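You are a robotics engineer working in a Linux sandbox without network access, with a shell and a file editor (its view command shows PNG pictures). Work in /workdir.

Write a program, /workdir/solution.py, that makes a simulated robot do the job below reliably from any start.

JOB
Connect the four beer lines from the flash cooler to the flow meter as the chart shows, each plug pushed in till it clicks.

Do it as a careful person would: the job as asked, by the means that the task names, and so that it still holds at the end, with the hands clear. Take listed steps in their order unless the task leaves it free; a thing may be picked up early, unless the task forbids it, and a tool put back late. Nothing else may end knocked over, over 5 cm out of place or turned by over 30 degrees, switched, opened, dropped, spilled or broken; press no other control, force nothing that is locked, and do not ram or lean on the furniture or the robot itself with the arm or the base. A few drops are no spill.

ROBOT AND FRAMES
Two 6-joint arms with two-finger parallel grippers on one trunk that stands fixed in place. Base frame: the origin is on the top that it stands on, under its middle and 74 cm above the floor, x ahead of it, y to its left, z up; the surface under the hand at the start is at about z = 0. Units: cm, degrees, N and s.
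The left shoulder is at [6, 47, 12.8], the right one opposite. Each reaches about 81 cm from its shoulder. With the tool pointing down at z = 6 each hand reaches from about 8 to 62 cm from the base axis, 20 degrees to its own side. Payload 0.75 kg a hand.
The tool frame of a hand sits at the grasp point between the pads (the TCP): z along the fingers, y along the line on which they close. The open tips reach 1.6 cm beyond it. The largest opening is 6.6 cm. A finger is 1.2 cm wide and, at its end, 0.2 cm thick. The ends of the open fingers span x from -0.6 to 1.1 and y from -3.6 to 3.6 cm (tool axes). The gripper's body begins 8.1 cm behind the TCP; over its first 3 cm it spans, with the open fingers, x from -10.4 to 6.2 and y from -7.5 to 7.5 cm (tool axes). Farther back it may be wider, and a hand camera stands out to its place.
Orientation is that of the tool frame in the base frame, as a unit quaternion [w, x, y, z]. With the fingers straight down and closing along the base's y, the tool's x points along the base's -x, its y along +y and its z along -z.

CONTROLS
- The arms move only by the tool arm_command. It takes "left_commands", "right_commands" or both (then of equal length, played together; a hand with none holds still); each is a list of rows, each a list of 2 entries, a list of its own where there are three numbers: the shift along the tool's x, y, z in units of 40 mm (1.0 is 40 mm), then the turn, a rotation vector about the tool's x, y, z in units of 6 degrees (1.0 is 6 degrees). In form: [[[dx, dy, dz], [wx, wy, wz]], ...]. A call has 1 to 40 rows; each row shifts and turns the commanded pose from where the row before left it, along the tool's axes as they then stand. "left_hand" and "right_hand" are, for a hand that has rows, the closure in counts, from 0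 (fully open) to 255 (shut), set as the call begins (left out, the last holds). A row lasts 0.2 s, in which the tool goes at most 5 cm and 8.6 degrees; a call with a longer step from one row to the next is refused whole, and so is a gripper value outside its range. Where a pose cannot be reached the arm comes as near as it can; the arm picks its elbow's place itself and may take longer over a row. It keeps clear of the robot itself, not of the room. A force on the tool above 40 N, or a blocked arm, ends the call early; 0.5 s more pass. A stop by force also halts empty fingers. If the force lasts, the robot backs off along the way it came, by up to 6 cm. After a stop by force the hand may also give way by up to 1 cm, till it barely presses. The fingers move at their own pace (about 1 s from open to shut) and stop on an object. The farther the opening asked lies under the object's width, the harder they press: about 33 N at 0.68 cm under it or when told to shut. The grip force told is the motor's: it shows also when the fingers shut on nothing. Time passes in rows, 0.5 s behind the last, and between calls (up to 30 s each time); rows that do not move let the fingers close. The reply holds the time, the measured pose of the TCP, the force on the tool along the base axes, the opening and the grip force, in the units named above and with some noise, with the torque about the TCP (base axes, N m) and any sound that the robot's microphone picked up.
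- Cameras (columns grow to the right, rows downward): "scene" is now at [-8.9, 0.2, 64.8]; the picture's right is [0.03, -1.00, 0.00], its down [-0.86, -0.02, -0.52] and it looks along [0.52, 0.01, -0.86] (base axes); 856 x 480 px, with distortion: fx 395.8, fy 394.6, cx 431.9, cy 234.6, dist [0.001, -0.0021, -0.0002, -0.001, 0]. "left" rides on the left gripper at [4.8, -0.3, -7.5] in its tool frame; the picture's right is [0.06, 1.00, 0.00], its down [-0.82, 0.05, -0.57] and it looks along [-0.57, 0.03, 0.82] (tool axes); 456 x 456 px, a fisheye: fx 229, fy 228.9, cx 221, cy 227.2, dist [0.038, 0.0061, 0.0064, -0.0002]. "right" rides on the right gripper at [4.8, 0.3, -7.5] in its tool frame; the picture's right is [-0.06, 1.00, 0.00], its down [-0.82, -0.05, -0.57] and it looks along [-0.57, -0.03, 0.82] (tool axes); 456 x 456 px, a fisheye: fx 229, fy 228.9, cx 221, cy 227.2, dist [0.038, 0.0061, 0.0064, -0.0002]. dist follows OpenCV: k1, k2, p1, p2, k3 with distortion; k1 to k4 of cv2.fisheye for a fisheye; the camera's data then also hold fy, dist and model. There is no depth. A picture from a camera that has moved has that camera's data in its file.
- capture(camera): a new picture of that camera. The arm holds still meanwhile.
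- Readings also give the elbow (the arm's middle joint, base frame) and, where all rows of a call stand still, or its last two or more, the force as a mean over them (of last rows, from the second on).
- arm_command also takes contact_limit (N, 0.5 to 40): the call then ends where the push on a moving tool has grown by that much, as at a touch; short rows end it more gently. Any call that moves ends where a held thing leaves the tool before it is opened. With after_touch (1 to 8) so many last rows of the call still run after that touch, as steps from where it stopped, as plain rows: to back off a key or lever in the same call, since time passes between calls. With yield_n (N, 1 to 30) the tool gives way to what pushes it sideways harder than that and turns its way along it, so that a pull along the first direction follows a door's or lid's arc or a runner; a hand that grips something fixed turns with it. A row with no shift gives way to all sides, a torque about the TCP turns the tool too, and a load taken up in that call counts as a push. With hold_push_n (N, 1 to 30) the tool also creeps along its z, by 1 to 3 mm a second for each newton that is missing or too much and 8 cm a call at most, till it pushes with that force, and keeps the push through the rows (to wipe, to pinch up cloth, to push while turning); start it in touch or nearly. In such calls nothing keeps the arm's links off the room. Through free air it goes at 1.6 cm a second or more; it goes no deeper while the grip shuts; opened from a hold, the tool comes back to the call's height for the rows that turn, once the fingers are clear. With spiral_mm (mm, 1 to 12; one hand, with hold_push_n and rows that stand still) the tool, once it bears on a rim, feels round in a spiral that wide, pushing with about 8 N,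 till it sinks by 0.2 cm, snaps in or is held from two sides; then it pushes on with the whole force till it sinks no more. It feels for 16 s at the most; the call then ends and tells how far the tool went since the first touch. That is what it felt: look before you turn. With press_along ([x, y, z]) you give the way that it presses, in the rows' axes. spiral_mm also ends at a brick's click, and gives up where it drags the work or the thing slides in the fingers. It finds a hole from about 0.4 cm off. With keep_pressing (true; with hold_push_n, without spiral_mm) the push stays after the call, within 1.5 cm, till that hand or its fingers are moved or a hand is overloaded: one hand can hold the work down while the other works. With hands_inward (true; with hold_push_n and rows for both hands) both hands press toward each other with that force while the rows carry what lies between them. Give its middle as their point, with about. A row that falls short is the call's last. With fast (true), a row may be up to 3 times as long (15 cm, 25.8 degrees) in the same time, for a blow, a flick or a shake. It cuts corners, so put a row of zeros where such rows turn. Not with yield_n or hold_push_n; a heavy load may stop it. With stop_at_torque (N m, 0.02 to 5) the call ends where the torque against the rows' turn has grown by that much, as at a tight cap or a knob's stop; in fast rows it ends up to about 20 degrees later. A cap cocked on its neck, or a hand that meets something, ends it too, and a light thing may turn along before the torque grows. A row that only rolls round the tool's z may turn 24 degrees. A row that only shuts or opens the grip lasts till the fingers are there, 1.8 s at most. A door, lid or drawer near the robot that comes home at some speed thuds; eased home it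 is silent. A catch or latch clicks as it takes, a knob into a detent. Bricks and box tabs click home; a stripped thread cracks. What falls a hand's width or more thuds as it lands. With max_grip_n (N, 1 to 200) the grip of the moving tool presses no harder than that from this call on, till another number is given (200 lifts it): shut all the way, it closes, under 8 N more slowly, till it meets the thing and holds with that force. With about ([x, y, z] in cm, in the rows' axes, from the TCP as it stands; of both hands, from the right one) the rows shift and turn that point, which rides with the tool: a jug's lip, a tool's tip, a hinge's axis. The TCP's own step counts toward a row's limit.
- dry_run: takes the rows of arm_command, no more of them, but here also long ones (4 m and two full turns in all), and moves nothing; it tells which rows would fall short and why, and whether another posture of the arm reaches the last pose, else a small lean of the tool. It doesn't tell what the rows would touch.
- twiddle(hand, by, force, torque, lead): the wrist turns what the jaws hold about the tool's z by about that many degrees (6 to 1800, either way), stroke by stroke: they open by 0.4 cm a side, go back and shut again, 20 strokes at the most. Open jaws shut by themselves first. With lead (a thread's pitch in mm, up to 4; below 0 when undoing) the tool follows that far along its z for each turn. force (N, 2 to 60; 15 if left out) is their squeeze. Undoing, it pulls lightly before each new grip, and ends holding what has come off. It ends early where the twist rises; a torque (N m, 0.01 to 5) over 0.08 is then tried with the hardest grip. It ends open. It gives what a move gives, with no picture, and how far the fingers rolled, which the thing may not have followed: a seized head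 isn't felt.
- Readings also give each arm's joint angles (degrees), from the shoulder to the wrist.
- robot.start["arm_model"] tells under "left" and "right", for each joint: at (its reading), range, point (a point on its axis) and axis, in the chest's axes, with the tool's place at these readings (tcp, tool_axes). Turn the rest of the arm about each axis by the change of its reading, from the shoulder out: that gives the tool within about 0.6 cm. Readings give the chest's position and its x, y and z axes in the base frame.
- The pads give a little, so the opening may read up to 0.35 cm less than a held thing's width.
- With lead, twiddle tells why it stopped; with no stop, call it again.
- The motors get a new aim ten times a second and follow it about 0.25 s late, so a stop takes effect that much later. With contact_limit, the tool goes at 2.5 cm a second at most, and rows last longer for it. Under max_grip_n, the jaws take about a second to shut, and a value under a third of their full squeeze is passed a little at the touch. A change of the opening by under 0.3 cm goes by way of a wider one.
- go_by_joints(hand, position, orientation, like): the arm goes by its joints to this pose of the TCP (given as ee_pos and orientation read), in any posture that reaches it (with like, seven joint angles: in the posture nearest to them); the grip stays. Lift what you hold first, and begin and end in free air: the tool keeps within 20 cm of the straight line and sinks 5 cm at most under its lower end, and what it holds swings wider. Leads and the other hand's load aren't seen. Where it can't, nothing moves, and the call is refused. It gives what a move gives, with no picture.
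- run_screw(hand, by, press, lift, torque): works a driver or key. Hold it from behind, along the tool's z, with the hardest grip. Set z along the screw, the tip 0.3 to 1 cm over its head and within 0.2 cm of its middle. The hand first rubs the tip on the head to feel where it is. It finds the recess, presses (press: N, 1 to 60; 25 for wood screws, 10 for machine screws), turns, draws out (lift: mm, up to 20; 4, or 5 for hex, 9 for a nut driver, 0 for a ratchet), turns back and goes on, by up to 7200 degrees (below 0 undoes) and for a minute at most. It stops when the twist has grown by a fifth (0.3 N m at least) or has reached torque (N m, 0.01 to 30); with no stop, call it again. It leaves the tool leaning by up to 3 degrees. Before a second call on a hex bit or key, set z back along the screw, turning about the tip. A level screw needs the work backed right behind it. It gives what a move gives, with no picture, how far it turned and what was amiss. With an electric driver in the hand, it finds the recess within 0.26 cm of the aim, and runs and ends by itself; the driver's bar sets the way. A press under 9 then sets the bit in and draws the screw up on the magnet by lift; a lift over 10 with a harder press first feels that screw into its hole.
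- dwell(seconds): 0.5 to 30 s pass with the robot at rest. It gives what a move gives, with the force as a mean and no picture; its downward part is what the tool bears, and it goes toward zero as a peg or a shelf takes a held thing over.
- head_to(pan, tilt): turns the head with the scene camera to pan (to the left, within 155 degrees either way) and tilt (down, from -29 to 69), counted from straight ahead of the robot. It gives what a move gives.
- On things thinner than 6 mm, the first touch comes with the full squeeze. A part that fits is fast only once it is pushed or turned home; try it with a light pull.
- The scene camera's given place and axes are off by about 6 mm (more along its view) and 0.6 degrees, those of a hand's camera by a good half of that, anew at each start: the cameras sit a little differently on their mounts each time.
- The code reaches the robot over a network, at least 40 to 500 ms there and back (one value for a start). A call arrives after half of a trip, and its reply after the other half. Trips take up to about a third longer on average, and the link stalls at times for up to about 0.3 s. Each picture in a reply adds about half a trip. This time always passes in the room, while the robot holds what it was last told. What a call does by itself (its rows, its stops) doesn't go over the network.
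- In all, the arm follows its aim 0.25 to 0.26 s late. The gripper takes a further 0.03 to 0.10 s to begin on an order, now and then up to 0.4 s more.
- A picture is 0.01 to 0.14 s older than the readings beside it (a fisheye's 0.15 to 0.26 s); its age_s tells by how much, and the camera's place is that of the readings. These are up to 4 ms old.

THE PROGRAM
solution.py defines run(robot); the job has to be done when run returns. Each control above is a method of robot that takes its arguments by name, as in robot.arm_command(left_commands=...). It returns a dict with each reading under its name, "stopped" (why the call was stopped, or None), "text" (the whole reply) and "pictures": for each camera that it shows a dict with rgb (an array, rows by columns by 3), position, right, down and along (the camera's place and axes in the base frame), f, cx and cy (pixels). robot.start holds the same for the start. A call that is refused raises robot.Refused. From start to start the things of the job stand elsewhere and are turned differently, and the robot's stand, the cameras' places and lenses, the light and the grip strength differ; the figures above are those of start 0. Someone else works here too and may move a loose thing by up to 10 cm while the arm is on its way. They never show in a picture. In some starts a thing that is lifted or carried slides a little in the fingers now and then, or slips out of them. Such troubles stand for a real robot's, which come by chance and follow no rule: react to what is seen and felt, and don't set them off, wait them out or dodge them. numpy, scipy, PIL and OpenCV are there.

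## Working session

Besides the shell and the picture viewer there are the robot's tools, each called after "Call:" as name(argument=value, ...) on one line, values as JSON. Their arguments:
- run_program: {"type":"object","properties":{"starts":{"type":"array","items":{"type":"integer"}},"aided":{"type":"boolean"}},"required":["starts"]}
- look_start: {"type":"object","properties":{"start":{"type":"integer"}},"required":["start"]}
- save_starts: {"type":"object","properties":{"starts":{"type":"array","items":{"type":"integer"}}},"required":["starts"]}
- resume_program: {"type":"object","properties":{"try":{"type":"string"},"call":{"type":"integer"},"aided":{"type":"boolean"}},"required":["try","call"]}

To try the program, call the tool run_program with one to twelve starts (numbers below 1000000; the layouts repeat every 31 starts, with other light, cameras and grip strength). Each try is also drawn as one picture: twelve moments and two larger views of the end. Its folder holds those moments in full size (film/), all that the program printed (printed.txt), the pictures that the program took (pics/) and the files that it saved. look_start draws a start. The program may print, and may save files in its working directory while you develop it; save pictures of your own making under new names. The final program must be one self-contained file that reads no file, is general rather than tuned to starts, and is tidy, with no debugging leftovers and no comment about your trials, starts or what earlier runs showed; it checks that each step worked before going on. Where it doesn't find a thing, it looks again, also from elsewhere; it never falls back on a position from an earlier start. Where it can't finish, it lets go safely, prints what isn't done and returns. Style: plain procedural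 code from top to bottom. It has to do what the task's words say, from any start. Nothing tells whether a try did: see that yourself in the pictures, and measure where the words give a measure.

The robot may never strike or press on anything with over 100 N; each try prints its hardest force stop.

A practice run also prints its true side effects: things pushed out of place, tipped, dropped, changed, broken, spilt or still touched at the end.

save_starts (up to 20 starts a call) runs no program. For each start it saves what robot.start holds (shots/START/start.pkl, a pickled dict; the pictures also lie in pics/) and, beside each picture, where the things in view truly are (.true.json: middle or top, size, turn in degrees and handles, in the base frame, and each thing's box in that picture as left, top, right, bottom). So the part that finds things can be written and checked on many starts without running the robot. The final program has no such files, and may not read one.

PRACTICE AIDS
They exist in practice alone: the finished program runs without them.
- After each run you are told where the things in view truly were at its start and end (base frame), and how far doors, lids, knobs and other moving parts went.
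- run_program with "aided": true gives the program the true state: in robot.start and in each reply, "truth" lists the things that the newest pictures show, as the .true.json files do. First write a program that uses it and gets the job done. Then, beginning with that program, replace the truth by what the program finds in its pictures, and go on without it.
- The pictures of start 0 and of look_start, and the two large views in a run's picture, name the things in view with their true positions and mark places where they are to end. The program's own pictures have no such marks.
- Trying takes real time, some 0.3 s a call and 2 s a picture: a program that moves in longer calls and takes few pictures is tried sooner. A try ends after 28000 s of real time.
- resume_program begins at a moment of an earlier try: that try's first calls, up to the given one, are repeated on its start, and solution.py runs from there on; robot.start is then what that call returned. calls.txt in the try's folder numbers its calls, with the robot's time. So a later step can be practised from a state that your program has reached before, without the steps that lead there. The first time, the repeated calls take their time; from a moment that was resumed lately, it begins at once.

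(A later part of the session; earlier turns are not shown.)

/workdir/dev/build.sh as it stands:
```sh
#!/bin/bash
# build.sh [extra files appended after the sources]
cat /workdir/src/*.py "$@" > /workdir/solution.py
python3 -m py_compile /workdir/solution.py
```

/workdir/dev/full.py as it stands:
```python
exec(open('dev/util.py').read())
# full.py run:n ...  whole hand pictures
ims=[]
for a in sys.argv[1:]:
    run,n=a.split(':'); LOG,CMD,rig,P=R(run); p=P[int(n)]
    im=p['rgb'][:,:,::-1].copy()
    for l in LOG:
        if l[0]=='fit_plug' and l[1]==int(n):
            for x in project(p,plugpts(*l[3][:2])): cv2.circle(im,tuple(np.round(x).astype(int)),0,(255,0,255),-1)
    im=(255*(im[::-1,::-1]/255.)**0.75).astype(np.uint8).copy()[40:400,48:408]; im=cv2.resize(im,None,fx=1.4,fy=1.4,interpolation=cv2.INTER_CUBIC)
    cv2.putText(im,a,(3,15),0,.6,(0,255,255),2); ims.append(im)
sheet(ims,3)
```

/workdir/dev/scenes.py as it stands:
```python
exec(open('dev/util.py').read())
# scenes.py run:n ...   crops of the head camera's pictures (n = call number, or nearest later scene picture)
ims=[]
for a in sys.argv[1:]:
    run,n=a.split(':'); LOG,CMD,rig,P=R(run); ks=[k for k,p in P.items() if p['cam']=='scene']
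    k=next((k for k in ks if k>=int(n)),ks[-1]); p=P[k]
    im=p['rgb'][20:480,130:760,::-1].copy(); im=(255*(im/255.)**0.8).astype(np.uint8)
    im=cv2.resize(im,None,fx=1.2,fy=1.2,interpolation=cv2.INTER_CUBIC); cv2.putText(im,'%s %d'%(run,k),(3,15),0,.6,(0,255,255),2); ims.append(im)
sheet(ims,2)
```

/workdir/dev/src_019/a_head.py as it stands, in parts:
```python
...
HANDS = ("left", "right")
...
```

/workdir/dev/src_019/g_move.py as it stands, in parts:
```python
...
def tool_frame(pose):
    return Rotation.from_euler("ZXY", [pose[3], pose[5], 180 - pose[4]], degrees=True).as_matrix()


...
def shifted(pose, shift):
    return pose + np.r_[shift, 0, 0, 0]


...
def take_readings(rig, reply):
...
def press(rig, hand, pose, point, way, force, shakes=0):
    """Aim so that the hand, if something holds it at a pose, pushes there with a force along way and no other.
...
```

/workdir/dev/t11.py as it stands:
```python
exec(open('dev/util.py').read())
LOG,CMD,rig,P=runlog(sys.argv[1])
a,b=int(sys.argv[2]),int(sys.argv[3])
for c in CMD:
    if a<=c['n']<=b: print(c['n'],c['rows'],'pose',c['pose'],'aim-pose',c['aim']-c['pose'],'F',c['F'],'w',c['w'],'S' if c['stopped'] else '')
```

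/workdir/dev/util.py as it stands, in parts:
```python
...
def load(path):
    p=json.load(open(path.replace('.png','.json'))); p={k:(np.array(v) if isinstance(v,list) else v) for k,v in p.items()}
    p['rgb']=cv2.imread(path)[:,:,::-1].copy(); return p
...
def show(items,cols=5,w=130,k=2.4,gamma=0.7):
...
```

View /workdir/dev/b.png

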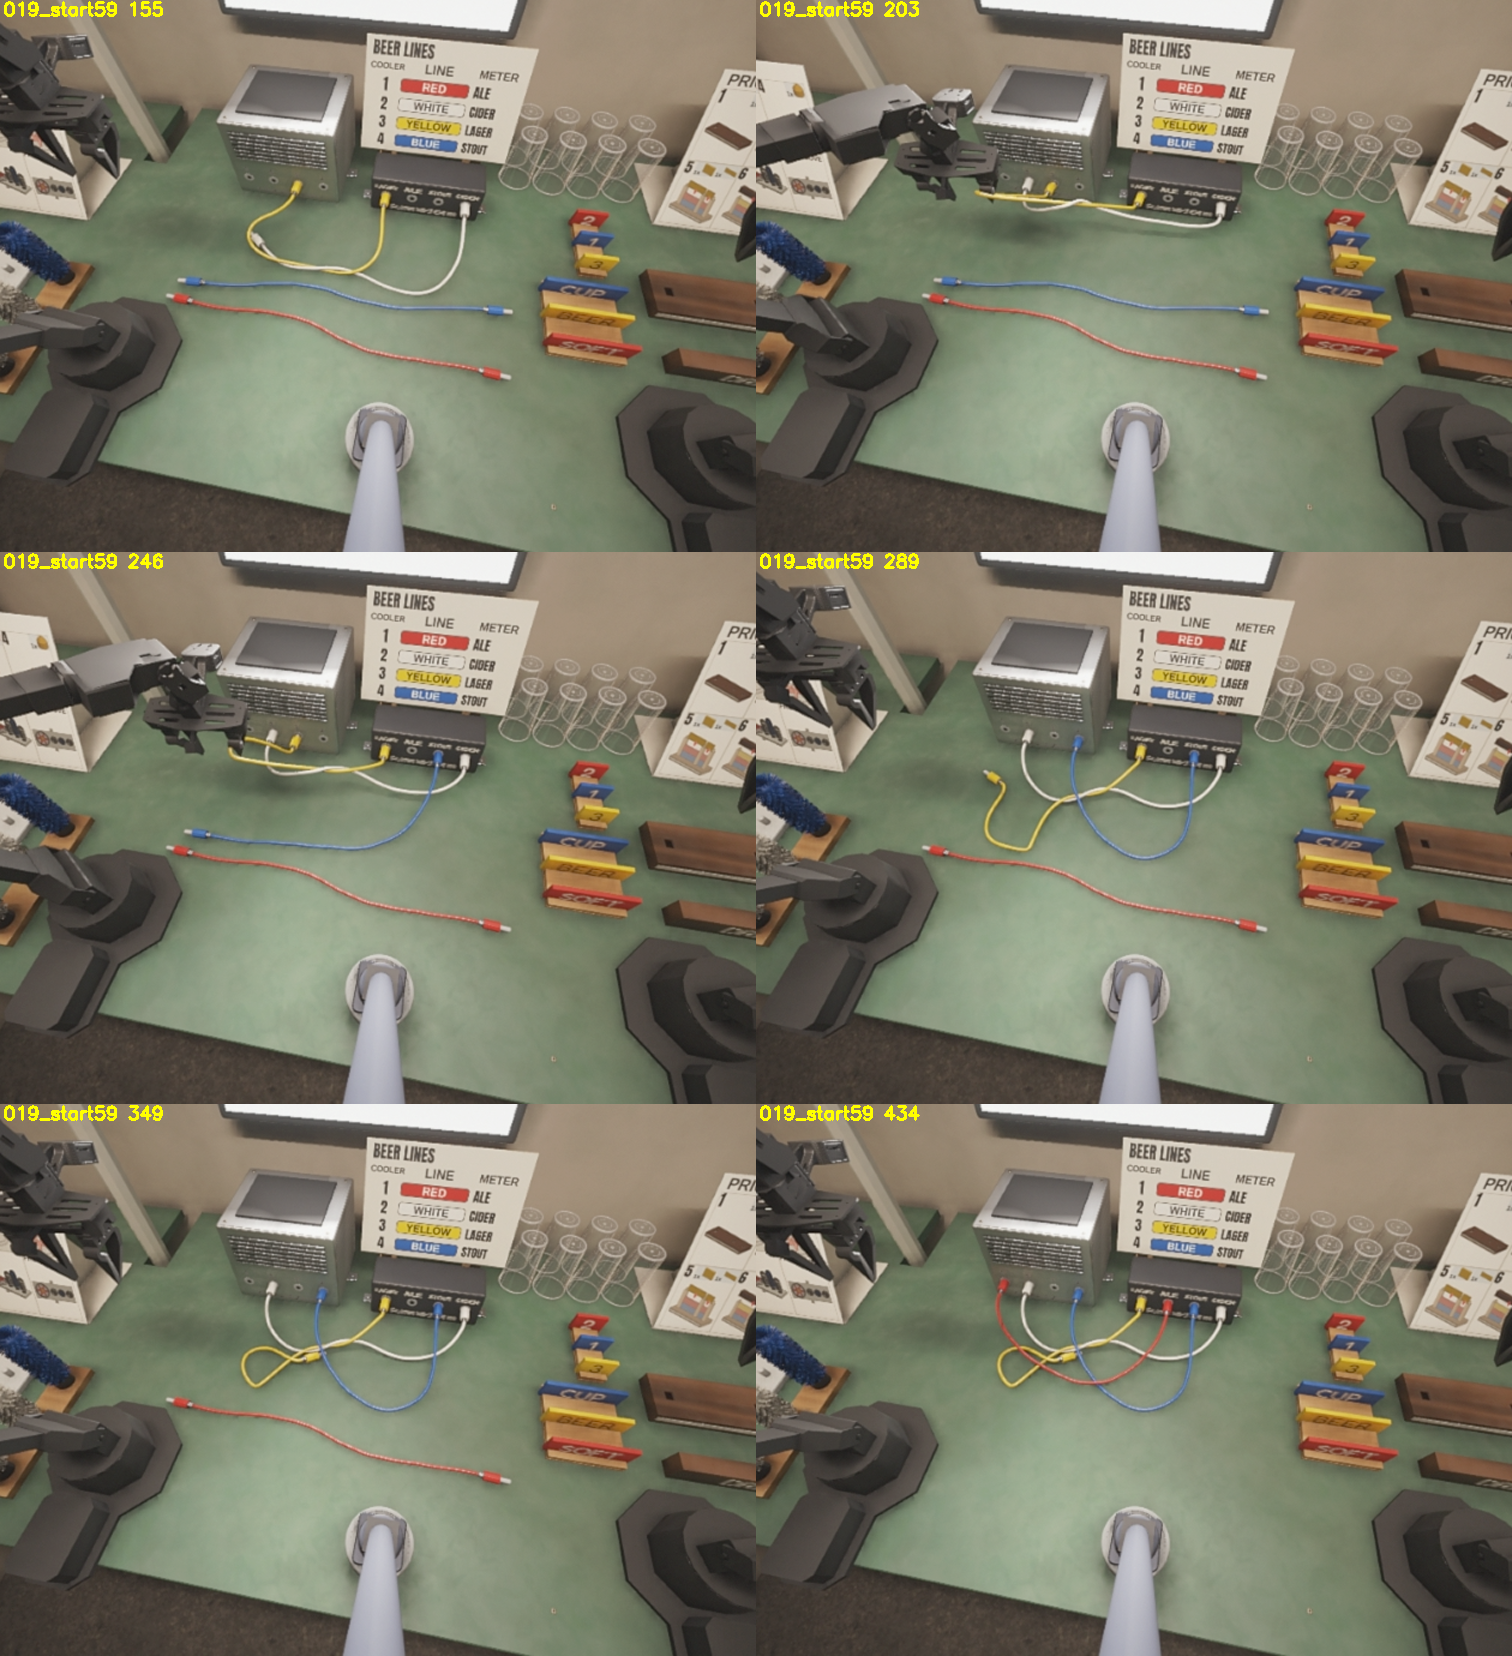

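```bash
cd /workdir; grep -n "plug_on_table\|held_plug" runs/019_start59/log.txt | awk '$2>155 && $2<200' | cut -c1-150; python3 dev/full.py 019_start59:158 019_start59:160 019_start59:169 019_start59:175 019_start59:182 019_start41:28; python3 dev/t11.py 019_start41 25 31
```

```text
131: 158  298 plug_on_table ([34.09 30.7   1.02], 48.42)
133: 160  301 plug_on_table ([33.59 30.37  1.06], 46.61)
135: 162  303 plug_on_table ([33.46 30.26  1.14], 46.82)
139: 171  317 held_plug q 0.43 offset [ 1.38 -0.03 -1.28] in-hand ypr[-0.2 -4.6 -0.8] w 1.49 tip [35.7  32.96  1.25]
142: 177  329 held_plug q 0.52 offset [ 0.62  0.02 -1.16] in-hand ypr[ 1.4 -4.8 -1.9] w 1.46 tip [41.91 30.02  4.62]
149: 182  339 held_plug q 0.45 offset [ 0.55  0.01 -1.12] in-hand ypr[ 1.2 -4.3 -2.6] w 1.46 tip [46.66 29.24  4.37]
26 16 pose [ 40.22 -18.88  18.73  89.64  23.98   1.4 ] aim-pose [ 0.33  0.29  1.19  0.4   1.07 -1.37] F [-3.3 -1.9 -1.8] w 2.6 
27 7 pose [ 49.69 -18.49   9.89  90.67  25.09   0.76] aim-pose [ 0.82 -0.17 -1.04 -0.75  0.05 -0.95] F [-19.5 -11.2  10.4] w 2.18 
29 6 pose [ 49.46 -18.56   9.87  91.91  26.14  -1.44] aim-pose [ 0.8  -1.38 -5.64 -1.56 -1.44 -2.83] F [-6.4 -1.8 -0.8] w 2.54 S
30 5 pose [ 49.38 -18.54   9.9   91.73  26.05  -1.15] aim-pose [ 0.08 -0.02 -0.03  0.18  0.09 -0.29] F [-9.1 -4.7  3.6] w 2.76 
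31 7 pose [ 49.65 -19.37  13.19  91.12  25.98  -0.92] aim-pose [ 0.   -0.22  1.22  0.14  0.31 -0.96] F [ 0.2  0.4 -2.5] w 2.96 Traceback (most recent call last):
  File "/workdir/dev/full.py", line 5, in <module>
    run,n=a.split(':'); LOG,CMD,rig,P=R(run); p=P[int(n)]
                                                ~^^^^^^^^
KeyError: 169
```

```bash
cd /workdir; python3 dev/full.py 019_start59:158 019_start59:162 019_start59:171 019_start59:177 019_start59:182 019_start41:28; grep "rows_in_scene\|fit_row" runs/019_start41/log.txt | cut -c1-200; python3 dev/t11.py 019_start59 195 202
```

```text
   9    9 rows_in_scene {cooler: [51.5  22.25  5.  ], meter: [52.25 -8.    5.  ]}
  12   15 fit_row ([51.63 23.8   4.7 ], ypr[ 4.4  0.  -1.6])
  15   21 fit_row ([52.05 -6.33  4.54], ypr[ 4.   0.  -1.4])
  21   34 fit_row ([51.04 -6.05  5.5 ], ypr[1.9 0.  0.3])
195 4 pose [44.87 29.69  6.31 -3.09 44.88  1.52] aim-pose [-0.01 -0.02 -0.05 -0.03 -0.1  -0.36] F [ 9.1 -1.4 -6.6] w 1.46 
196 5 pose [44.89 29.67  6.35 -2.92 45.14  1.34] aim-pose [-0.03  0.   -0.09 -0.2  -0.36 -0.18] F [ 1.8 -0.6 -0.3] w 2.96 
197 6 pose [43.06 29.75  9.2  -3.19 44.76  2.18] aim-pose [ 0.11 -0.02  0.59 -0.05  0.33 -0.63] F [ 2.3 -1.4 -5. ] w 2.94 
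198 5 pose [40.06 29.92 13.46 -3.34 43.64  3.07] aim-pose [ 0.08 -0.45  1.37 -0.17  1.81 -1.28] F [  4.6  -2.4 -13.2] w 2.97 
199 6 pose [35.2  30.31 15.46 -3.18 30.99  5.28] aim-pose [-2.24 -0.77  5.11 -0.46 -0.41 -3.64] F [ 0.3 -0.9  1.2] w 3.03 S
200 8 pose [32.26 33.22 16.73 -1.51 19.44  2.7 ] aim-pose [ -8.32  11.83  11.68   1.45 -18.58  -2.91] F [ 9.3 -9.5 -9.2] w 6.61 S
202 7 pose [31.53 33.77 16.66  1.4  12.08  1.24] aim-pose [ -7.59  11.28  11.75  -1.46 -11.21  -1.45] F [ 11.6 -16.  -13.7] w 6.62 S
```

View /workdir/dev/a.png

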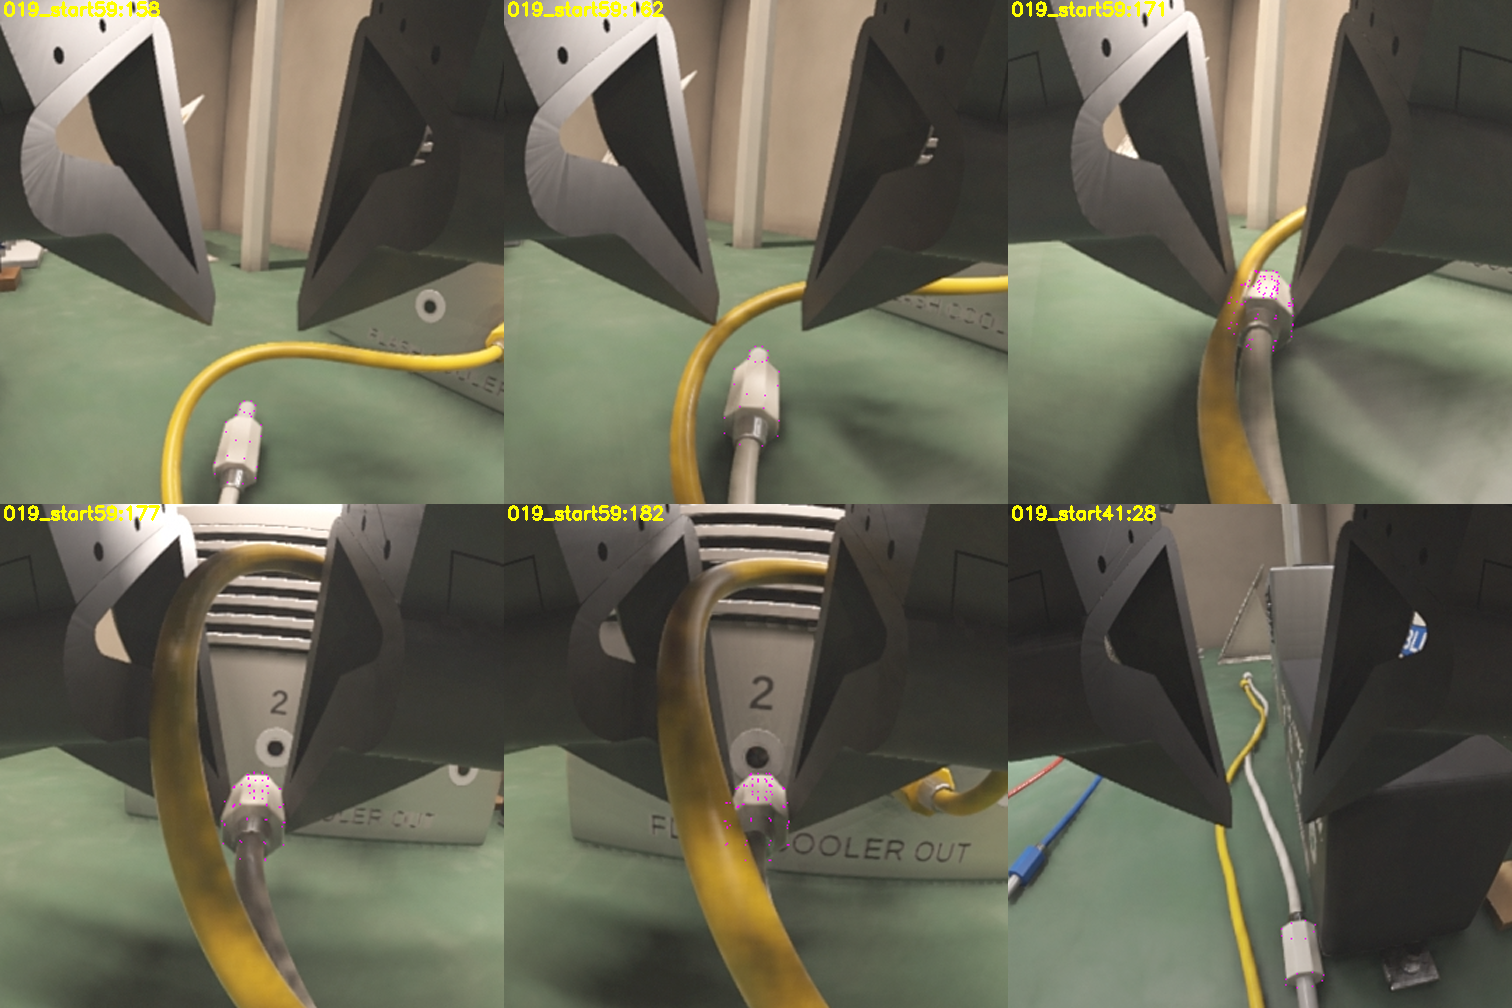

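```bash
cd /workdir; awk '$1>=84 && $1<=112' runs/019_start33/log.txt | cut -c1-200; echo; awk '$1>=65 && $1<=92' runs/019_start51/log.txt | cut -c1-200
```

```text
  84  170 held_plug q 0.49 offset [ 1.03 -0.03 -1.95] in-hand ypr[ 2.8 -6.2  6.2] w 1.46 tip [ 43.88 -16.99   1.4 ]
  84  170 pick_up ok
  89  187 bring_tip off [-0.04  0.04  0.  ]
  90  187 held_plug q 0.48 offset [ 1.42  0.04 -2.06] in-hand ypr[  2.3 -11.5   5.2] w 1.45 tip [ 41.86 -10.43   2.74]
  90  187 fit_socket [45.96 -9.27  3.99]
  90  187 levelled 33.1 -> 33.1
  91  191 bring_tip off [-0.08  0.09 -0.85]
  92  193 bring_tip off [ 0.05 -0.1   0.33]
  93  195 touch True at [ 41.66  -9.43   5.99   4.19  33.46 -26.49]
  94  197 press f 4 off [ 0.71  0.72 -0.33] F [-3.3  0.8 -0.8] w 1.43 tcp [ 42.36  -8.78   5.63   4.7   33.96 -26.09]
  95  199 touch True at [ 42.36  -8.78   5.79   5.15  33.59 -26.06]
  96  201 press f 4 off [ 0.04 -0.02 -0.01] F [-6.3  1.9  0.7] w 1.41 tcp [ 42.4   -8.79   5.78   4.91  33.65 -26.  ]
  97  201 held_plug q 0.49 offset [ 1.18  0.06 -2.01] in-hand ypr[  1.5 -10.5   7.6] w 1.41 tip [46.56 -8.96  4.41]
  97  201 fit_socket [46.62 -9.66  4.53]
 100  208 bring_tip off [-0.06  0.17 -0.1 ]
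 101  210 bring_tip off [-0.05 -0.1   1.03]
 102  212 bring_tip off [ 0.06 -0.07  0.02]
 103  213 bring_tip off [ 0.07  0.01 -0.05]
 104  214 press f 0 off [-0.27 -0.16  0.01] F [-3.2  4.6  1. ] w 1.40 tcp [ 42.5   -9.58   6.02   4.17  33.19 -25.12]
 105  216 !! arm_command ['stopped in row 4 (left hand): the held thing left the tool; the commanded pose is now the measured one']
 105  216 press f 3 off [1.54 1.17 0.11] F [-0.4  2.8  0.6] w 0.01 tcp [ 44.42  -8.38   6.11   5.72  33.43 -24.62]
 105  216 slide_in True off [1.96 1.19 0.1 ]
 105  216 enter_socket ok
 106  221 press f 16 off [ 0.56  0.59 -0.04] F [-26.4  12.2   3. ] w 0.01 tcp [ 45.44  -7.78   6.09   6.48  32.93 -24.07]
 107  223 !! arm_command ['stopped in row 5 (left hand): the arm was blocked (hand on something outside); the commanded pose is now the measured one']
 107  223 press f 21 off [ 0.47  0.59 -0.04] F [-2.7  3.8 -0.6] w 0.01 tcp [ 45.35  -7.79   6.09   6.52  33.04 -23.86]
 108  228 !! arm_command ['stopped in row 19 (left hand): the arm was blocked (hand on something outside); the commanded pose is now the measured one']
 108  228 press f 25 off [ 0.48  0.63 -0.06] F [-2.6  3.3 -0.4] w 0.01 tcp [ 45.34  -7.73   6.05   5.83  33.54 -24.19]
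 109  229 push_till_click False

  65  136 held_plug q 0.51 offset [ 0.38 -0.04 -1.45] in-hand ypr[-0.  -9.4 -2.5] w 1.59 tip [ 42.   -16.49   1.55]
  65  136 pick_up ok
  70  153 bring_tip off [-0.03  0.18 -0.04]
  71  153 held_plug q 0.50 offset [ 0.34 -0.02 -1.42] in-hand ypr[ 0.2 -9.  -6.3] w 1.59 tip [42.22  5.79  4.05]
  71  153 fit_socket [46.25  6.22  5.02]
  71  153 levelled 21.9 -> 21.9
  72  157 bring_tip off [ 0.02 -0.06 -0.03]
  73  158 bring_tip off [-0.03 -0.02 -0.03]
  74  162 touch True at [43.16  6.01  4.58  3.12 21.73 23.4 ]
  75  164 press f 4 off [ 0.01 -0.01 -0.03] F [-5.4 -2.9  0.1] w 1.59 tcp [43.17  5.99  4.56  3.21 21.61 23.36]
  76  164 held_plug q 0.51 offset [ 0.3  -0.06 -1.43] in-hand ypr[ 0.3 -8.6 -9.2] w 1.59 tip [46.42  6.52  3.64]
  76  164 fit_socket [46.44  5.99  4.76]
  79  171 bring_tip off [-0.14 -0.08 -0.07]
  80  173 bring_tip off [-0.11  0.24  0.84]
  81  175 bring_tip off [ 0.17 -0.06  0.17]
  82  176 bring_tip off [ 0.03  0.11 -0.04]
  83  178 press f 0 off [-0.3   0.01  0.03] F [-3.5 -3.5  1.2] w 1.59 tcp [43.19  5.55  5.79  2.53 21.64 24.1 ]
  84  180 press f 3 off [-0.31 -0.02 -0.06] F [-9.8 -8.7  2.1] w 1.59 tcp [43.28  5.51  5.69  2.86 21.71 23.92]
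  85  187 press f 5 off [ 0.09 -0.15 -0.1 ] F [-7.2 -1.4 -1.7] w 1.58 tcp [43.76  5.39  5.63  2.8  22.19 24.29]
  86  189 press f 9 off [ 0.11 -0.18 -0.09] F [-13.   -5.3  -0.1] w 1.58 tcp [44.26  5.38  5.64  2.78 22.07 24.3 ]
  86  189 slide_in True off [ 1.08 -0.1  -0.09]
  86  189 enter_socket ok
  87  193 press f 16 off [-0.34  0.02  0.02] F [-22.1  -8.3   2.9] w 1.58 tcp [44.37  5.42  5.66  3.02 22.01 24.37]
  88  194 !! arm_command ['stopped in row 5 (right hand): the arm was blocked; the commanded pose is now the measured one']
  88  194 press f 21 off [-0.26 -0.07 -0.02] F [-0.9 -3.5  2.2] w 1.58 tcp [44.45  5.33  5.62  3.02 22.01 24.37]
  89  199 !! arm_command ['stopped in row 19 (right hand): the arm was blocked; the commanded pose is now the measured one']
  89  199 press f 25 off [-0.17 -0.1  -0.01] F [-1.6 -2.7  3.8] w 1.58 tcp [44.54  5.3   5.63  3.33 22.31 24.42]
  90  200 push_till_click False
```

```bash
cd /workdir; awk '$1>=70 && $1<=84' runs/019_start33/log.txt | cut -c1-260; awk '$1>=93 && $1<=146' runs/019_start51/log.txt | grep -v '!!' | cut -c1-170; python3 - <<'E'
exec(open('dev/util.py').read())
show([('019_start33',73),('019_start33',75),('019_start33',84),('019_start33',90),('019_start33',97),('019_start51',54),('019_start51',56),('019_start51',65),('019_start51',71),('019_start51',76)])
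E
cp dev/a.png dev/b.png; python3 dev/scenes.py 019_start51:50 019_start51:145 019_start33:69 019_start33:164
```

```text
  70  143 loose_plugs red cooler 0.98 [26.72 34.45  0.8 ] 60 red meter 0.96 [ 12.62 -21.35   0.8 ] -100
  70  143 loose_plugs white cooler 1.00 [34.52 43.15  0.8 ] 100 white meter 0.99 [ 43.22 -13.55   0.8 ] -80
  70  143 loose_plugs yellow cooler 0.90 [30.02 50.35  0.8 ] 90
  70  143 loose_plugs blue cooler 0.97 [17.42 46.45  0.8 ] 100 blue meter 0.78 [ 26.72 -10.55   0.8 ] -80
  70  143 next_step ========== ((white, meter), {kind: plug in, hand: left, centre: [ 42.3  -13.63   0.8 ], yaw: -80.00, score: -2.87}) grasp [ 41.67 -13.04   2.21 -80.    33.    20.  ] to [ 35.63  -9.63   8.44   4.66  33.   -24.  ]
  73  153 fit_plug ([ 43.14 -14.47   0.66], ypr[-77.1  -6.5  -3.5], 0.62)
  73  153 plug_on_table ([ 43.14 -14.47   0.66], -77.10)
  75  156 fit_plug ([ 43.46 -14.33   0.79], ypr[-77.6  -8.   -5.3], 0.60)
  75  156 plug_on_table ([ 43.46 -14.33   0.79], -77.59)
  75  156 aim_grasp ([ 43.46 -14.33   0.79], [ 42.81 -13.76   2.2  -77.59  33.    20.  ])
  78  162 touch True at [ 42.45 -13.53   2.73 -77.89  32.09  19.89]
  81  167 touch True at [ 42.32 -13.2    2.88 -78.01  31.23  19.53]
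  84  170 held_plug q 0.49 offset [ 1.03 -0.03 -1.95] in-hand ypr[ 2.8 -6.2  6.2] w 1.46 tip [ 43.88 -16.99   1.4 ]
  84  170 pick_up ok
  95  212 touch True at [41.59  5.61  7.4   4.18 22.79 25.11]
  96  215 press f 12 off [ 3.62 -2.65  0.31] F [-6.3 -5.2 -2.5] w 1.04 tcp [45.6   3.05  7.68  1.15 24.14 25.15]
  97  218 press f 20 off [ 3.61 -2.6   0.33] F [-11.4  -3.    2.6] w 1.00 tcp [45.59  3.1   7.7   1.44 24.32 25.21]
  98  221 press f 25 off [ 3.63 -2.54  0.34] F [-17.9  -3.2   2.2] w 0.99 tcp [45.61  3.15  7.71  1.74 24.53 25.29]
  99  224 press f 29 off [ 3.64 -2.66  0.3 ] F [-1.1 -1.4 -0.5] w 1.02 tcp [45.62  3.04  7.67  1.8  24.63 24.9 ]
 100  228 press f 32 off [ 3.64 -2.59  0.33] F [-1.5 -3.1 -0.1] w 1.02 tcp [45.62  3.09  7.69  2.22 24.64 25.19]
 101  229 push_till_click False
 102  231 touch True at [45.64  3.23  7.88  2.16 24.51 25.55]
 103  234 press f 12 off [-0.47  0.05  0.08] F [-22.8 -12.7   5.2] w 0.94 tcp [45.63  3.29  7.96  2.59 24.38 25.47]
 104  237 press f 20 off [-0.46 -0.03  0.05] F [-0.1 -0.5  0.4] w 1.25 tcp [45.64  3.22  7.94  2.69 24.14 25.08]
 105  241 press f 25 off [-0.46  0.12  0.08] F [ 0.  -0.2  0.4] w 0.82 tcp [45.64  3.35  7.96  2.88 24.45 25.64]
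 106  246 press f 29 off [-0.47  0.16  0.09] F [-0.7 -0.8  0.8] w 0.82 tcp [45.63  3.39  7.96  3.22 24.67 25.82]
 107  250 press f 32 off [-0.46  0.17  0.07] F [-0.5 -0.8  0.2] w 0.82 tcp [45.63  3.39  7.94  3.42 24.95 25.89]
 108  251 push_till_click False
 109  253 touch True at [45.64  3.5   8.09  3.7  25.04 25.97]
 110  256 press f 12 off [-0.5   0.12  0.03] F [-20.1  -9.7   2.2] w 0.76 tcp [45.6   3.63  8.12  4.3  25.07 25.97]
 111  259 press f 20 off [-0.48  0.09  0.02] F [-0.7 -0.4  1.6] w 0.86 tcp [45.62  3.6   8.11  4.27 24.92 25.95]
 112  263 press f 25 off [-0.48  0.14  0.02] F [0.1 0.1 0.4] w 0.87 tcp [45.62  3.65  8.11  4.24 25.06 26.21]
 113  268 press f 29 off [-0.48  0.14 -0.01] F [1.  0.2 0.2] w 0.86 tcp [45.62  3.63  8.08  4.84 25.09 26.2 ]
 114  272 press f 32 off [-0.49  0.16 -0.  ] F [0.3 1.3 0.3] w 0.87 tcp [45.61  3.65  8.08  4.82 25.34 26.34]
 115  274 push_till_click False
 120  285 touch True at [41.12  5.57  6.6   5.52 24.9  26.19]
 121  288 press f 12 off [ 4.07 -2.71  0.35] F [-4.4 -3.2  0.4] w 1.01 tcp [45.57  2.96  6.92  2.29 26.41 26.31]
 122  291 press f 20 off [ 4.05 -2.65  0.37] F [-14.5  -5.7   4.3] w 0.98 tcp [45.56  3.01  6.94  2.81 26.53 26.31]
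 123  294 press f 25 off [ 4.04 -2.63  0.37] F [-19.1  -5.3   4.6] w 0.98 tcp [45.55  3.03  6.94  2.9  26.44 26.3 ]
 124  297 press f 29 off [ 4.03 -2.6   0.37] F [-23.5  -4.9   4.8] w 0.97 tcp [45.54  3.06  6.94  2.85 26.57 26.45]
 125  299 press f 32 off [ 4.06 -2.71  0.33] F [-1.  -1.8 -1.7] w 1.04 tcp [45.56  2.95  6.9   3.05 26.7  26.14]
 126  300 push_till_click False
 127  301 touch True at [45.56  3.13  7.07  3.05 26.7  26.14]
 128  305 press f 12 off [-0.45  0.11 -0.  ] F [-20.1 -10.    3.2] w 0.96 tcp [45.57  3.25  7.07  3.54 26.47 26.39]
 129  307 press f 20 off [-0.43  0.1  -0.01] F [ 1.1  0.3 -0.1] w 1.04 tcp [45.59  3.23  7.06  3.78 26.42 26.46]
 130  312 press f 25 off [-0.42  0.08 -0.03] F [ 0.4 -1.1  0.1] w 1.05 tcp [45.59  3.21  7.04  4.04 26.92 26.04]
 131  316 press f 29 off [-0.44  0.12 -0.03] F [0.7 0.3 0.2] w 1.02 tcp [45.58  3.24  7.03  4.37 27.08 26.71]
 132  321 press f 32 off [-0.44  0.12 -0.04] F [0.3 0.6 0.1] w 1.00 tcp [45.57  3.24  7.01  4.3  27.29 26.72]
 133  322 push_till_click False
 134  323 touch True at [45.56  3.37  7.15  4.52 27.5  26.92]
 135  327 press f 12 off [-0.47  0.07  0.05] F [-23.2 -12.7   4.6] w 0.98 tcp [45.55  3.46  7.21  4.64 27.15 26.76]
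 136  329 press f 20 off [-0.46  0.05  0.04] F [1.3 1.7 0.6] w 1.04 tcp [45.56  3.43  7.2   4.76 27.06 26.85]
 137  333 press f 25 off [-0.47  0.09  0.05] F [0.8 0.7 1. ] w 1.06 tcp [45.55  3.47  7.2   5.13 27.42 27.02]
 138  338 press f 29 off [-0.46  0.14  0.06] F [ 0.3 -1.1  0.8] w 1.05 tcp [45.56  3.51  7.2   5.54 27.79 27.29]
 139  342 press f 32 off [-0.46  0.14  0.06] F [ 0.4 -0.2  0.8] w 1.05 tcp [45.55  3.51  7.19  5.43 28.03 27.56]
 140  344 push_till_click False
 140  344 push_home False
 142  348 carry_out True
 146  356 loose_plugs red cooler 1.00 [26.75 49.07  0.8 ] 80 red meter 0.78 [17.75 -7.63  0.8 ] -100
 146  356 loose_plugs white meter 0.99 [ 45.95 -17.53   0.8 ] -90 white cooler 0.97 [30.65 36.77  0.8 ] 80
 146  356 loose_plugs yellow cooler 0.35 [42.05  5.87  0.8 ] 170
 146  356 loose_plugs blue cooler 0.99 [33.05 47.87  0.8 ] 90 blue meter 0.88 [37.85 -9.13  0.8 ] -80
 146  356 next_step ========== ((blue, meter), {kind: plug in, hand: right, centre: [38.53 -7.94  0.8 ], yaw: -80.00, score: 11.12}) grasp [ 38.22  -7.5    2.13 -80.    2
```

View /workdir/dev/b.png

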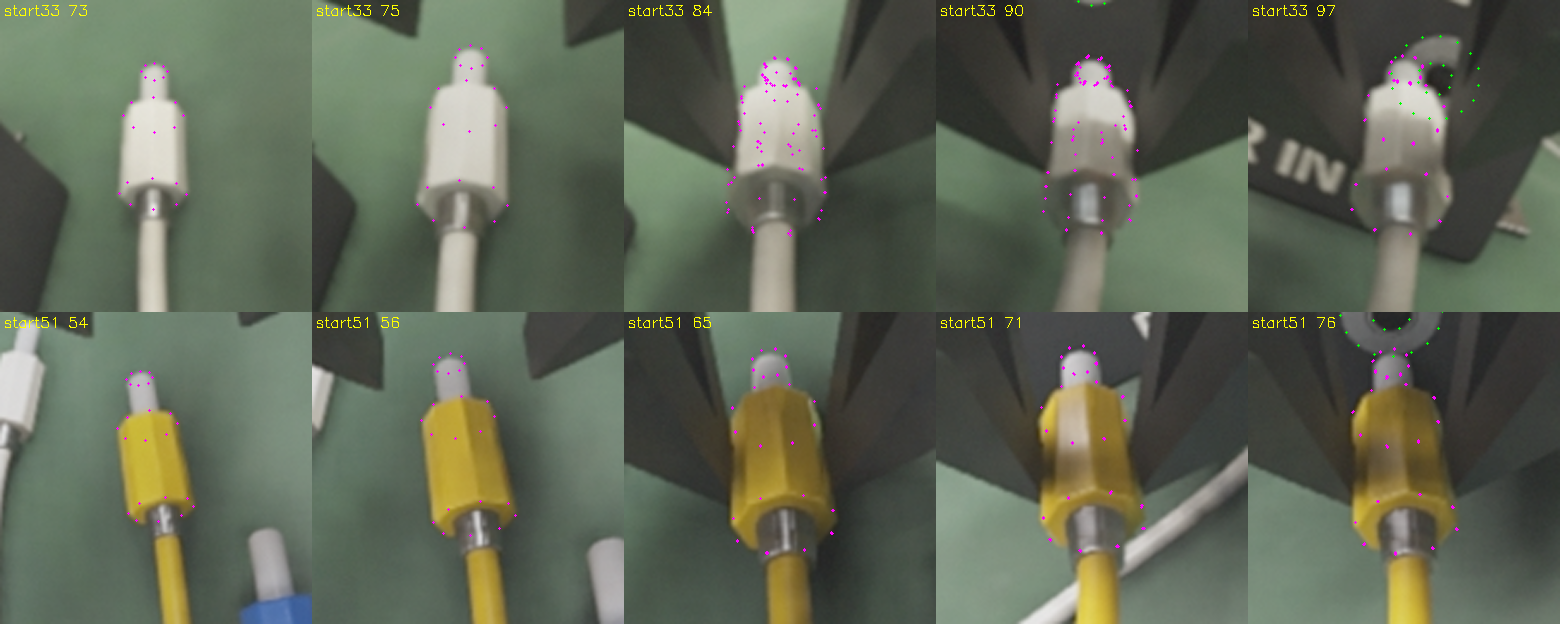

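View /workdir/dev/a.png

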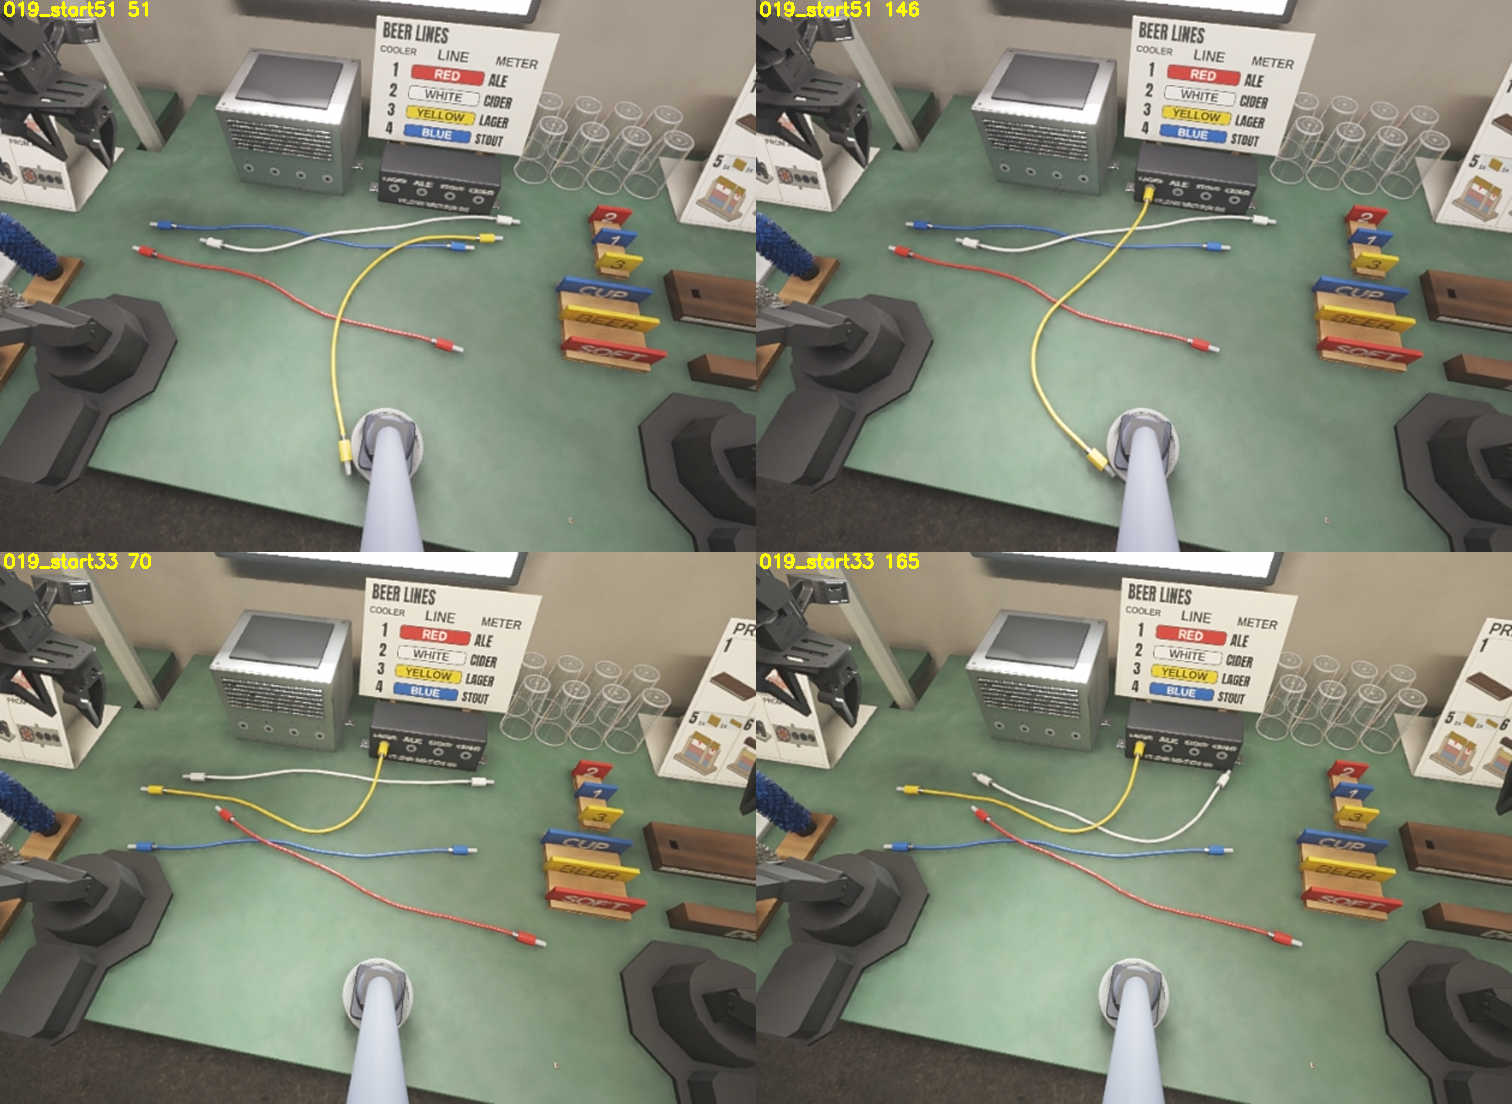

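```bash
cd /workdir; python3 dev/t11.py 019_start51 86 96; python3 dev/t11.py 019_start33 74 86; sed -n 84,90p runs/019_start51/calls.txt | cut -c1-150
cat > dev/expA.py <<'E'

np.set_printoptions(precision=2,suppress=True,linewidth=200)
def run(robot):
    import pickle
    old=pickle.load(open('/workdir/runs/019_start51/log.pkl','rb'))
    LOG,CMD,r0=old
    rig={"robot":robot,"clicked":False}
    for h in HANDS: rig[h]=dict(r0[h]); rig[h]['aim']=[c for c in CMD if c['n']<=86 and c['hand']==h][-1]['aim']
    take_readings(rig,robot.start); hand='right'; arm=rig[hand]
    way=arm['rows']['meter'][1][:,0]
    hold=[l for l in LOG if l[0]=='held_plug' and l[1]<=86][-1][3]
    def truth():
        T=robot.capture(camera=hand).get('truth'); T=T['things'] if isinstance(T,dict) else T
        return [t['centre'] for t in T if t['name']=='yellow line plug']
    print(arm['pose'],truth())
    home=shifted(arm['pose'],.45*way)
    press(rig,hand,home,hold[0],way,16); print('16',arm['pose'],arm['force'],rig['clicked'],truth())
    for f in (20,25,30):
        r=robot.arm_command(right_commands=[[[0,0,0],[0,0,0]]]*8,hold_push_n=f,press_along=(way@tool_frame(arm['aim'])).tolist())
        take_readings(rig,r); print(f,arm['pose'],arm['force'],rig['clicked'],truth(),[l for l in r['text'].split('\n') if not l.startswith(('left','right','chest','head'))])
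        if rig['clicked']: break
    r=robot.dwell(seconds=1); take_readings(rig,r); print('dwell',arm['pose'],arm['force'])
    arm['aim']=arm['pose']
    for k in range(14):
        r=robot.arm_command(right_commands=[[(-way@tool_frame(arm['pose'])*.3/4).tolist(),[0,0,0]]]+[[[0,0,0],[0,0,0]]]*2)
        take_readings(rig,r); print('pull',k,arm['pose'],arm['force'],arm['width'],truth(),[l for l in r['text'].split('\n') if l.startswith(('heard','stopped'))])
E
python3 - <<'E'
import pickle,numpy as np
LOG,CMD,r0=pickle.load(open('/workdir/runs/019_start51/log.pkl','rb'))
hold=[l for l in LOG if l[0]=='held_plug' and l[1]<=86][-1][3]
d={'rig':{h:dict(r0[h],aim=[c for c in CMD if c['n']<=86 and c['hand']==h][-1]['aim']) for h in('left','right')},'hold':hold}
import base64
s=open('/workdir/dev/expA.py').read()
s=s.replace("""    old=pickle.load(open('/workdir/runs/019_start51/log.pkl','rb'))
    LOG,CMD,r0=old
""","    import base64; d=pickle.loads(base64.b64decode(%r))\n"%base64.b64encode(pickle.dumps(d)))
s=s.replace("""    for h in HANDS: rig[h]=dict(r0[h]); rig[h]['aim']=[c for c in CMD if c['n']<=86 and c['hand']==h][-1]['aim']
""","    rig.update(d['rig'])\n").replace("[l for l in LOG if l[0]=='held_plug' and l[1]<=86][-1][3]","d['hold']")
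open('/workdir/dev/expA.py','w').write(s)
E
dev/build.sh dev/expA.py
```

```text
86 5 pose [44.26  5.38  5.64  2.78 22.07 24.3 ] aim-pose [ 3.66 -2.12  0.31 -2.42  1.48 -0.08] F [-13.   -5.3  -0.1] w 1.58 
87 12 pose [44.37  5.42  5.66  3.02 22.01 24.37] aim-pose [ 6.71 -4.25  0.58 -4.48  3.08  0.36] F [-22.1  -8.3   2.9] w 1.58 
88 9 pose [44.45  5.33  5.62  3.02 22.01 24.37] aim-pose [ 8.44 -5.61  0.9  -5.77  4.05  0.52] F [-0.9 -3.5  2.2] w 1.58 S
89 26 pose [44.54  5.3   5.63  3.33 22.31 24.42] aim-pose [ 9.76 -6.78  1.11 -7.11  4.53  0.59] F [-1.6 -2.7  3.8] w 1.58 S
90 1 pose [44.54  5.3   5.63  3.33 22.31 24.42] aim-pose [0. 0. 0. 0. 0. 0.] F [-0.3 -1.2  0.7] w 1.58 
91 5 pose [44.56  5.34  5.65  3.37 22.34 24.56] aim-pose [-0.02 -0.04 -0.02 -0.03 -0.03 -0.13] F [0.4 0.6 0.4] w 2.33 
92 7 pose [41.19  4.99  5.22  3.08 22.1  23.99] aim-pose [-0.3   0.1   0.9   0.37  0.29  0.71] F [ 4.3  5.7 -1.2] w 2.33 
93 4 pose [41.09  5.05  5.92  3.51 21.96 23.92] aim-pose [-0.03  0.4   0.85  0.29  0.73  0.74] F [-0.3 -0.7 -1.5] w 2.33 
94 5 pose [41.04  5.23  6.22  3.68 21.89 24.23] aim-pose [-0.08  0.2   0.57  0.55  0.67  0.35] F [-0.7  0.5 -1.8] w 1.06 
95 8 pose [41.59  5.61  7.4   4.18 22.79 25.11] aim-pose [ 0.86 -0.1  -0.61  0.05 -0.23 -0.53] F [2.3 2.8 0.9] w 1.05 S
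96 12 pose [45.6   3.05  7.68  1.15 24.14 25.15] aim-pose [ 1.34 -0.34  0.06 -0.25  0.75  0.18] F [-6.3 -5.2 -2.5] w 1.04 
74 5 pose [ 41.43 -14.24   5.17 -77.48  33.41  20.06] aim-pose [ 0.33  0.22 -0.37  0.88 -0.47 -0.13] F [-4.   8.2 -0.9] w 2.58 
76 4 pose [ 42.08 -14.14   4.4  -77.    33.48  19.91] aim-pose [ 0.34  0.27 -0.46 -0.54 -0.41  0.17] F [ 0.5 -1.2  0.7] w 2.58 
77 4 pose [ 42.31 -13.55   2.81 -77.89  32.09  19.89] aim-pose [ 0.21  0.04 -0.35  0.   -0.04 -0.1 ] F [-2.9  5.9  2.1] w 2.58 
78 14 pose [ 42.45 -13.53   2.73 -77.89  32.09  19.89] aim-pose [ 0.92  0.53 -3.51 -0.3  -0.95 -0.22] F [ 1.5 -2.7 -0.3] w 2.6 S
79 1 pose [ 42.36 -13.4    2.7  -78.05  31.8   19.87] aim-pose [-0.04 -0.16  0.41  0.15  0.29  0.03] F [ 3.7 -6.2  1.5] w 2.59 
80 5 pose [ 42.33 -13.14   2.8  -78.02  31.    19.64] aim-pose [-0.01 -0.42  0.31  0.13  1.09  0.25] F [-0.7  1.8 -0.6] w 1.87 
81 9 pose [ 42.32 -13.2    2.88 -78.01  31.23  19.53] aim-pose [ 0.53 -0.24 -1.28  0.12  0.86  0.36] F [-0.3  1.7  0.2] w 1.87 S
82 1 pose [ 42.32 -13.21   2.88 -78.01  31.23  19.53] aim-pose [-0.13 -0.02  0.38  0.    0.    0.  ] F [ 3.  -4.3  0.6] w 1.87 
83 5 pose [ 42.41 -13.21   2.89 -77.99  31.36  19.78] aim-pose [-0.22 -0.02  0.37 -0.02 -0.13 -0.25] F [ 3.9 -8.   0.3] w 1.46 
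85 6 pose [ 39.91 -13.74   8.56 -78.75  30.6   19.76] aim-pose [-0.02 -0.21  1.87  1.08  1.73  0.2 ] F [ 0.7  0.6 -2. ] w 1.46 
86 8 pose [ 28.94 -12.39  12.98 -79.78  29.94  20.22] aim-pose [-0.24 -0.03  0.21 -0.24  0.02 -0.26] F [ 1.2 -5.1 -0.5] w 1.46 
84 180.2 s arm_command
85 187.7 s arm_command
86 189.7 s arm_command
87 193.1 s arm_command
88 194.8 s arm_command
89 199.6 s arm_command
90 200.8 s arm_command
```

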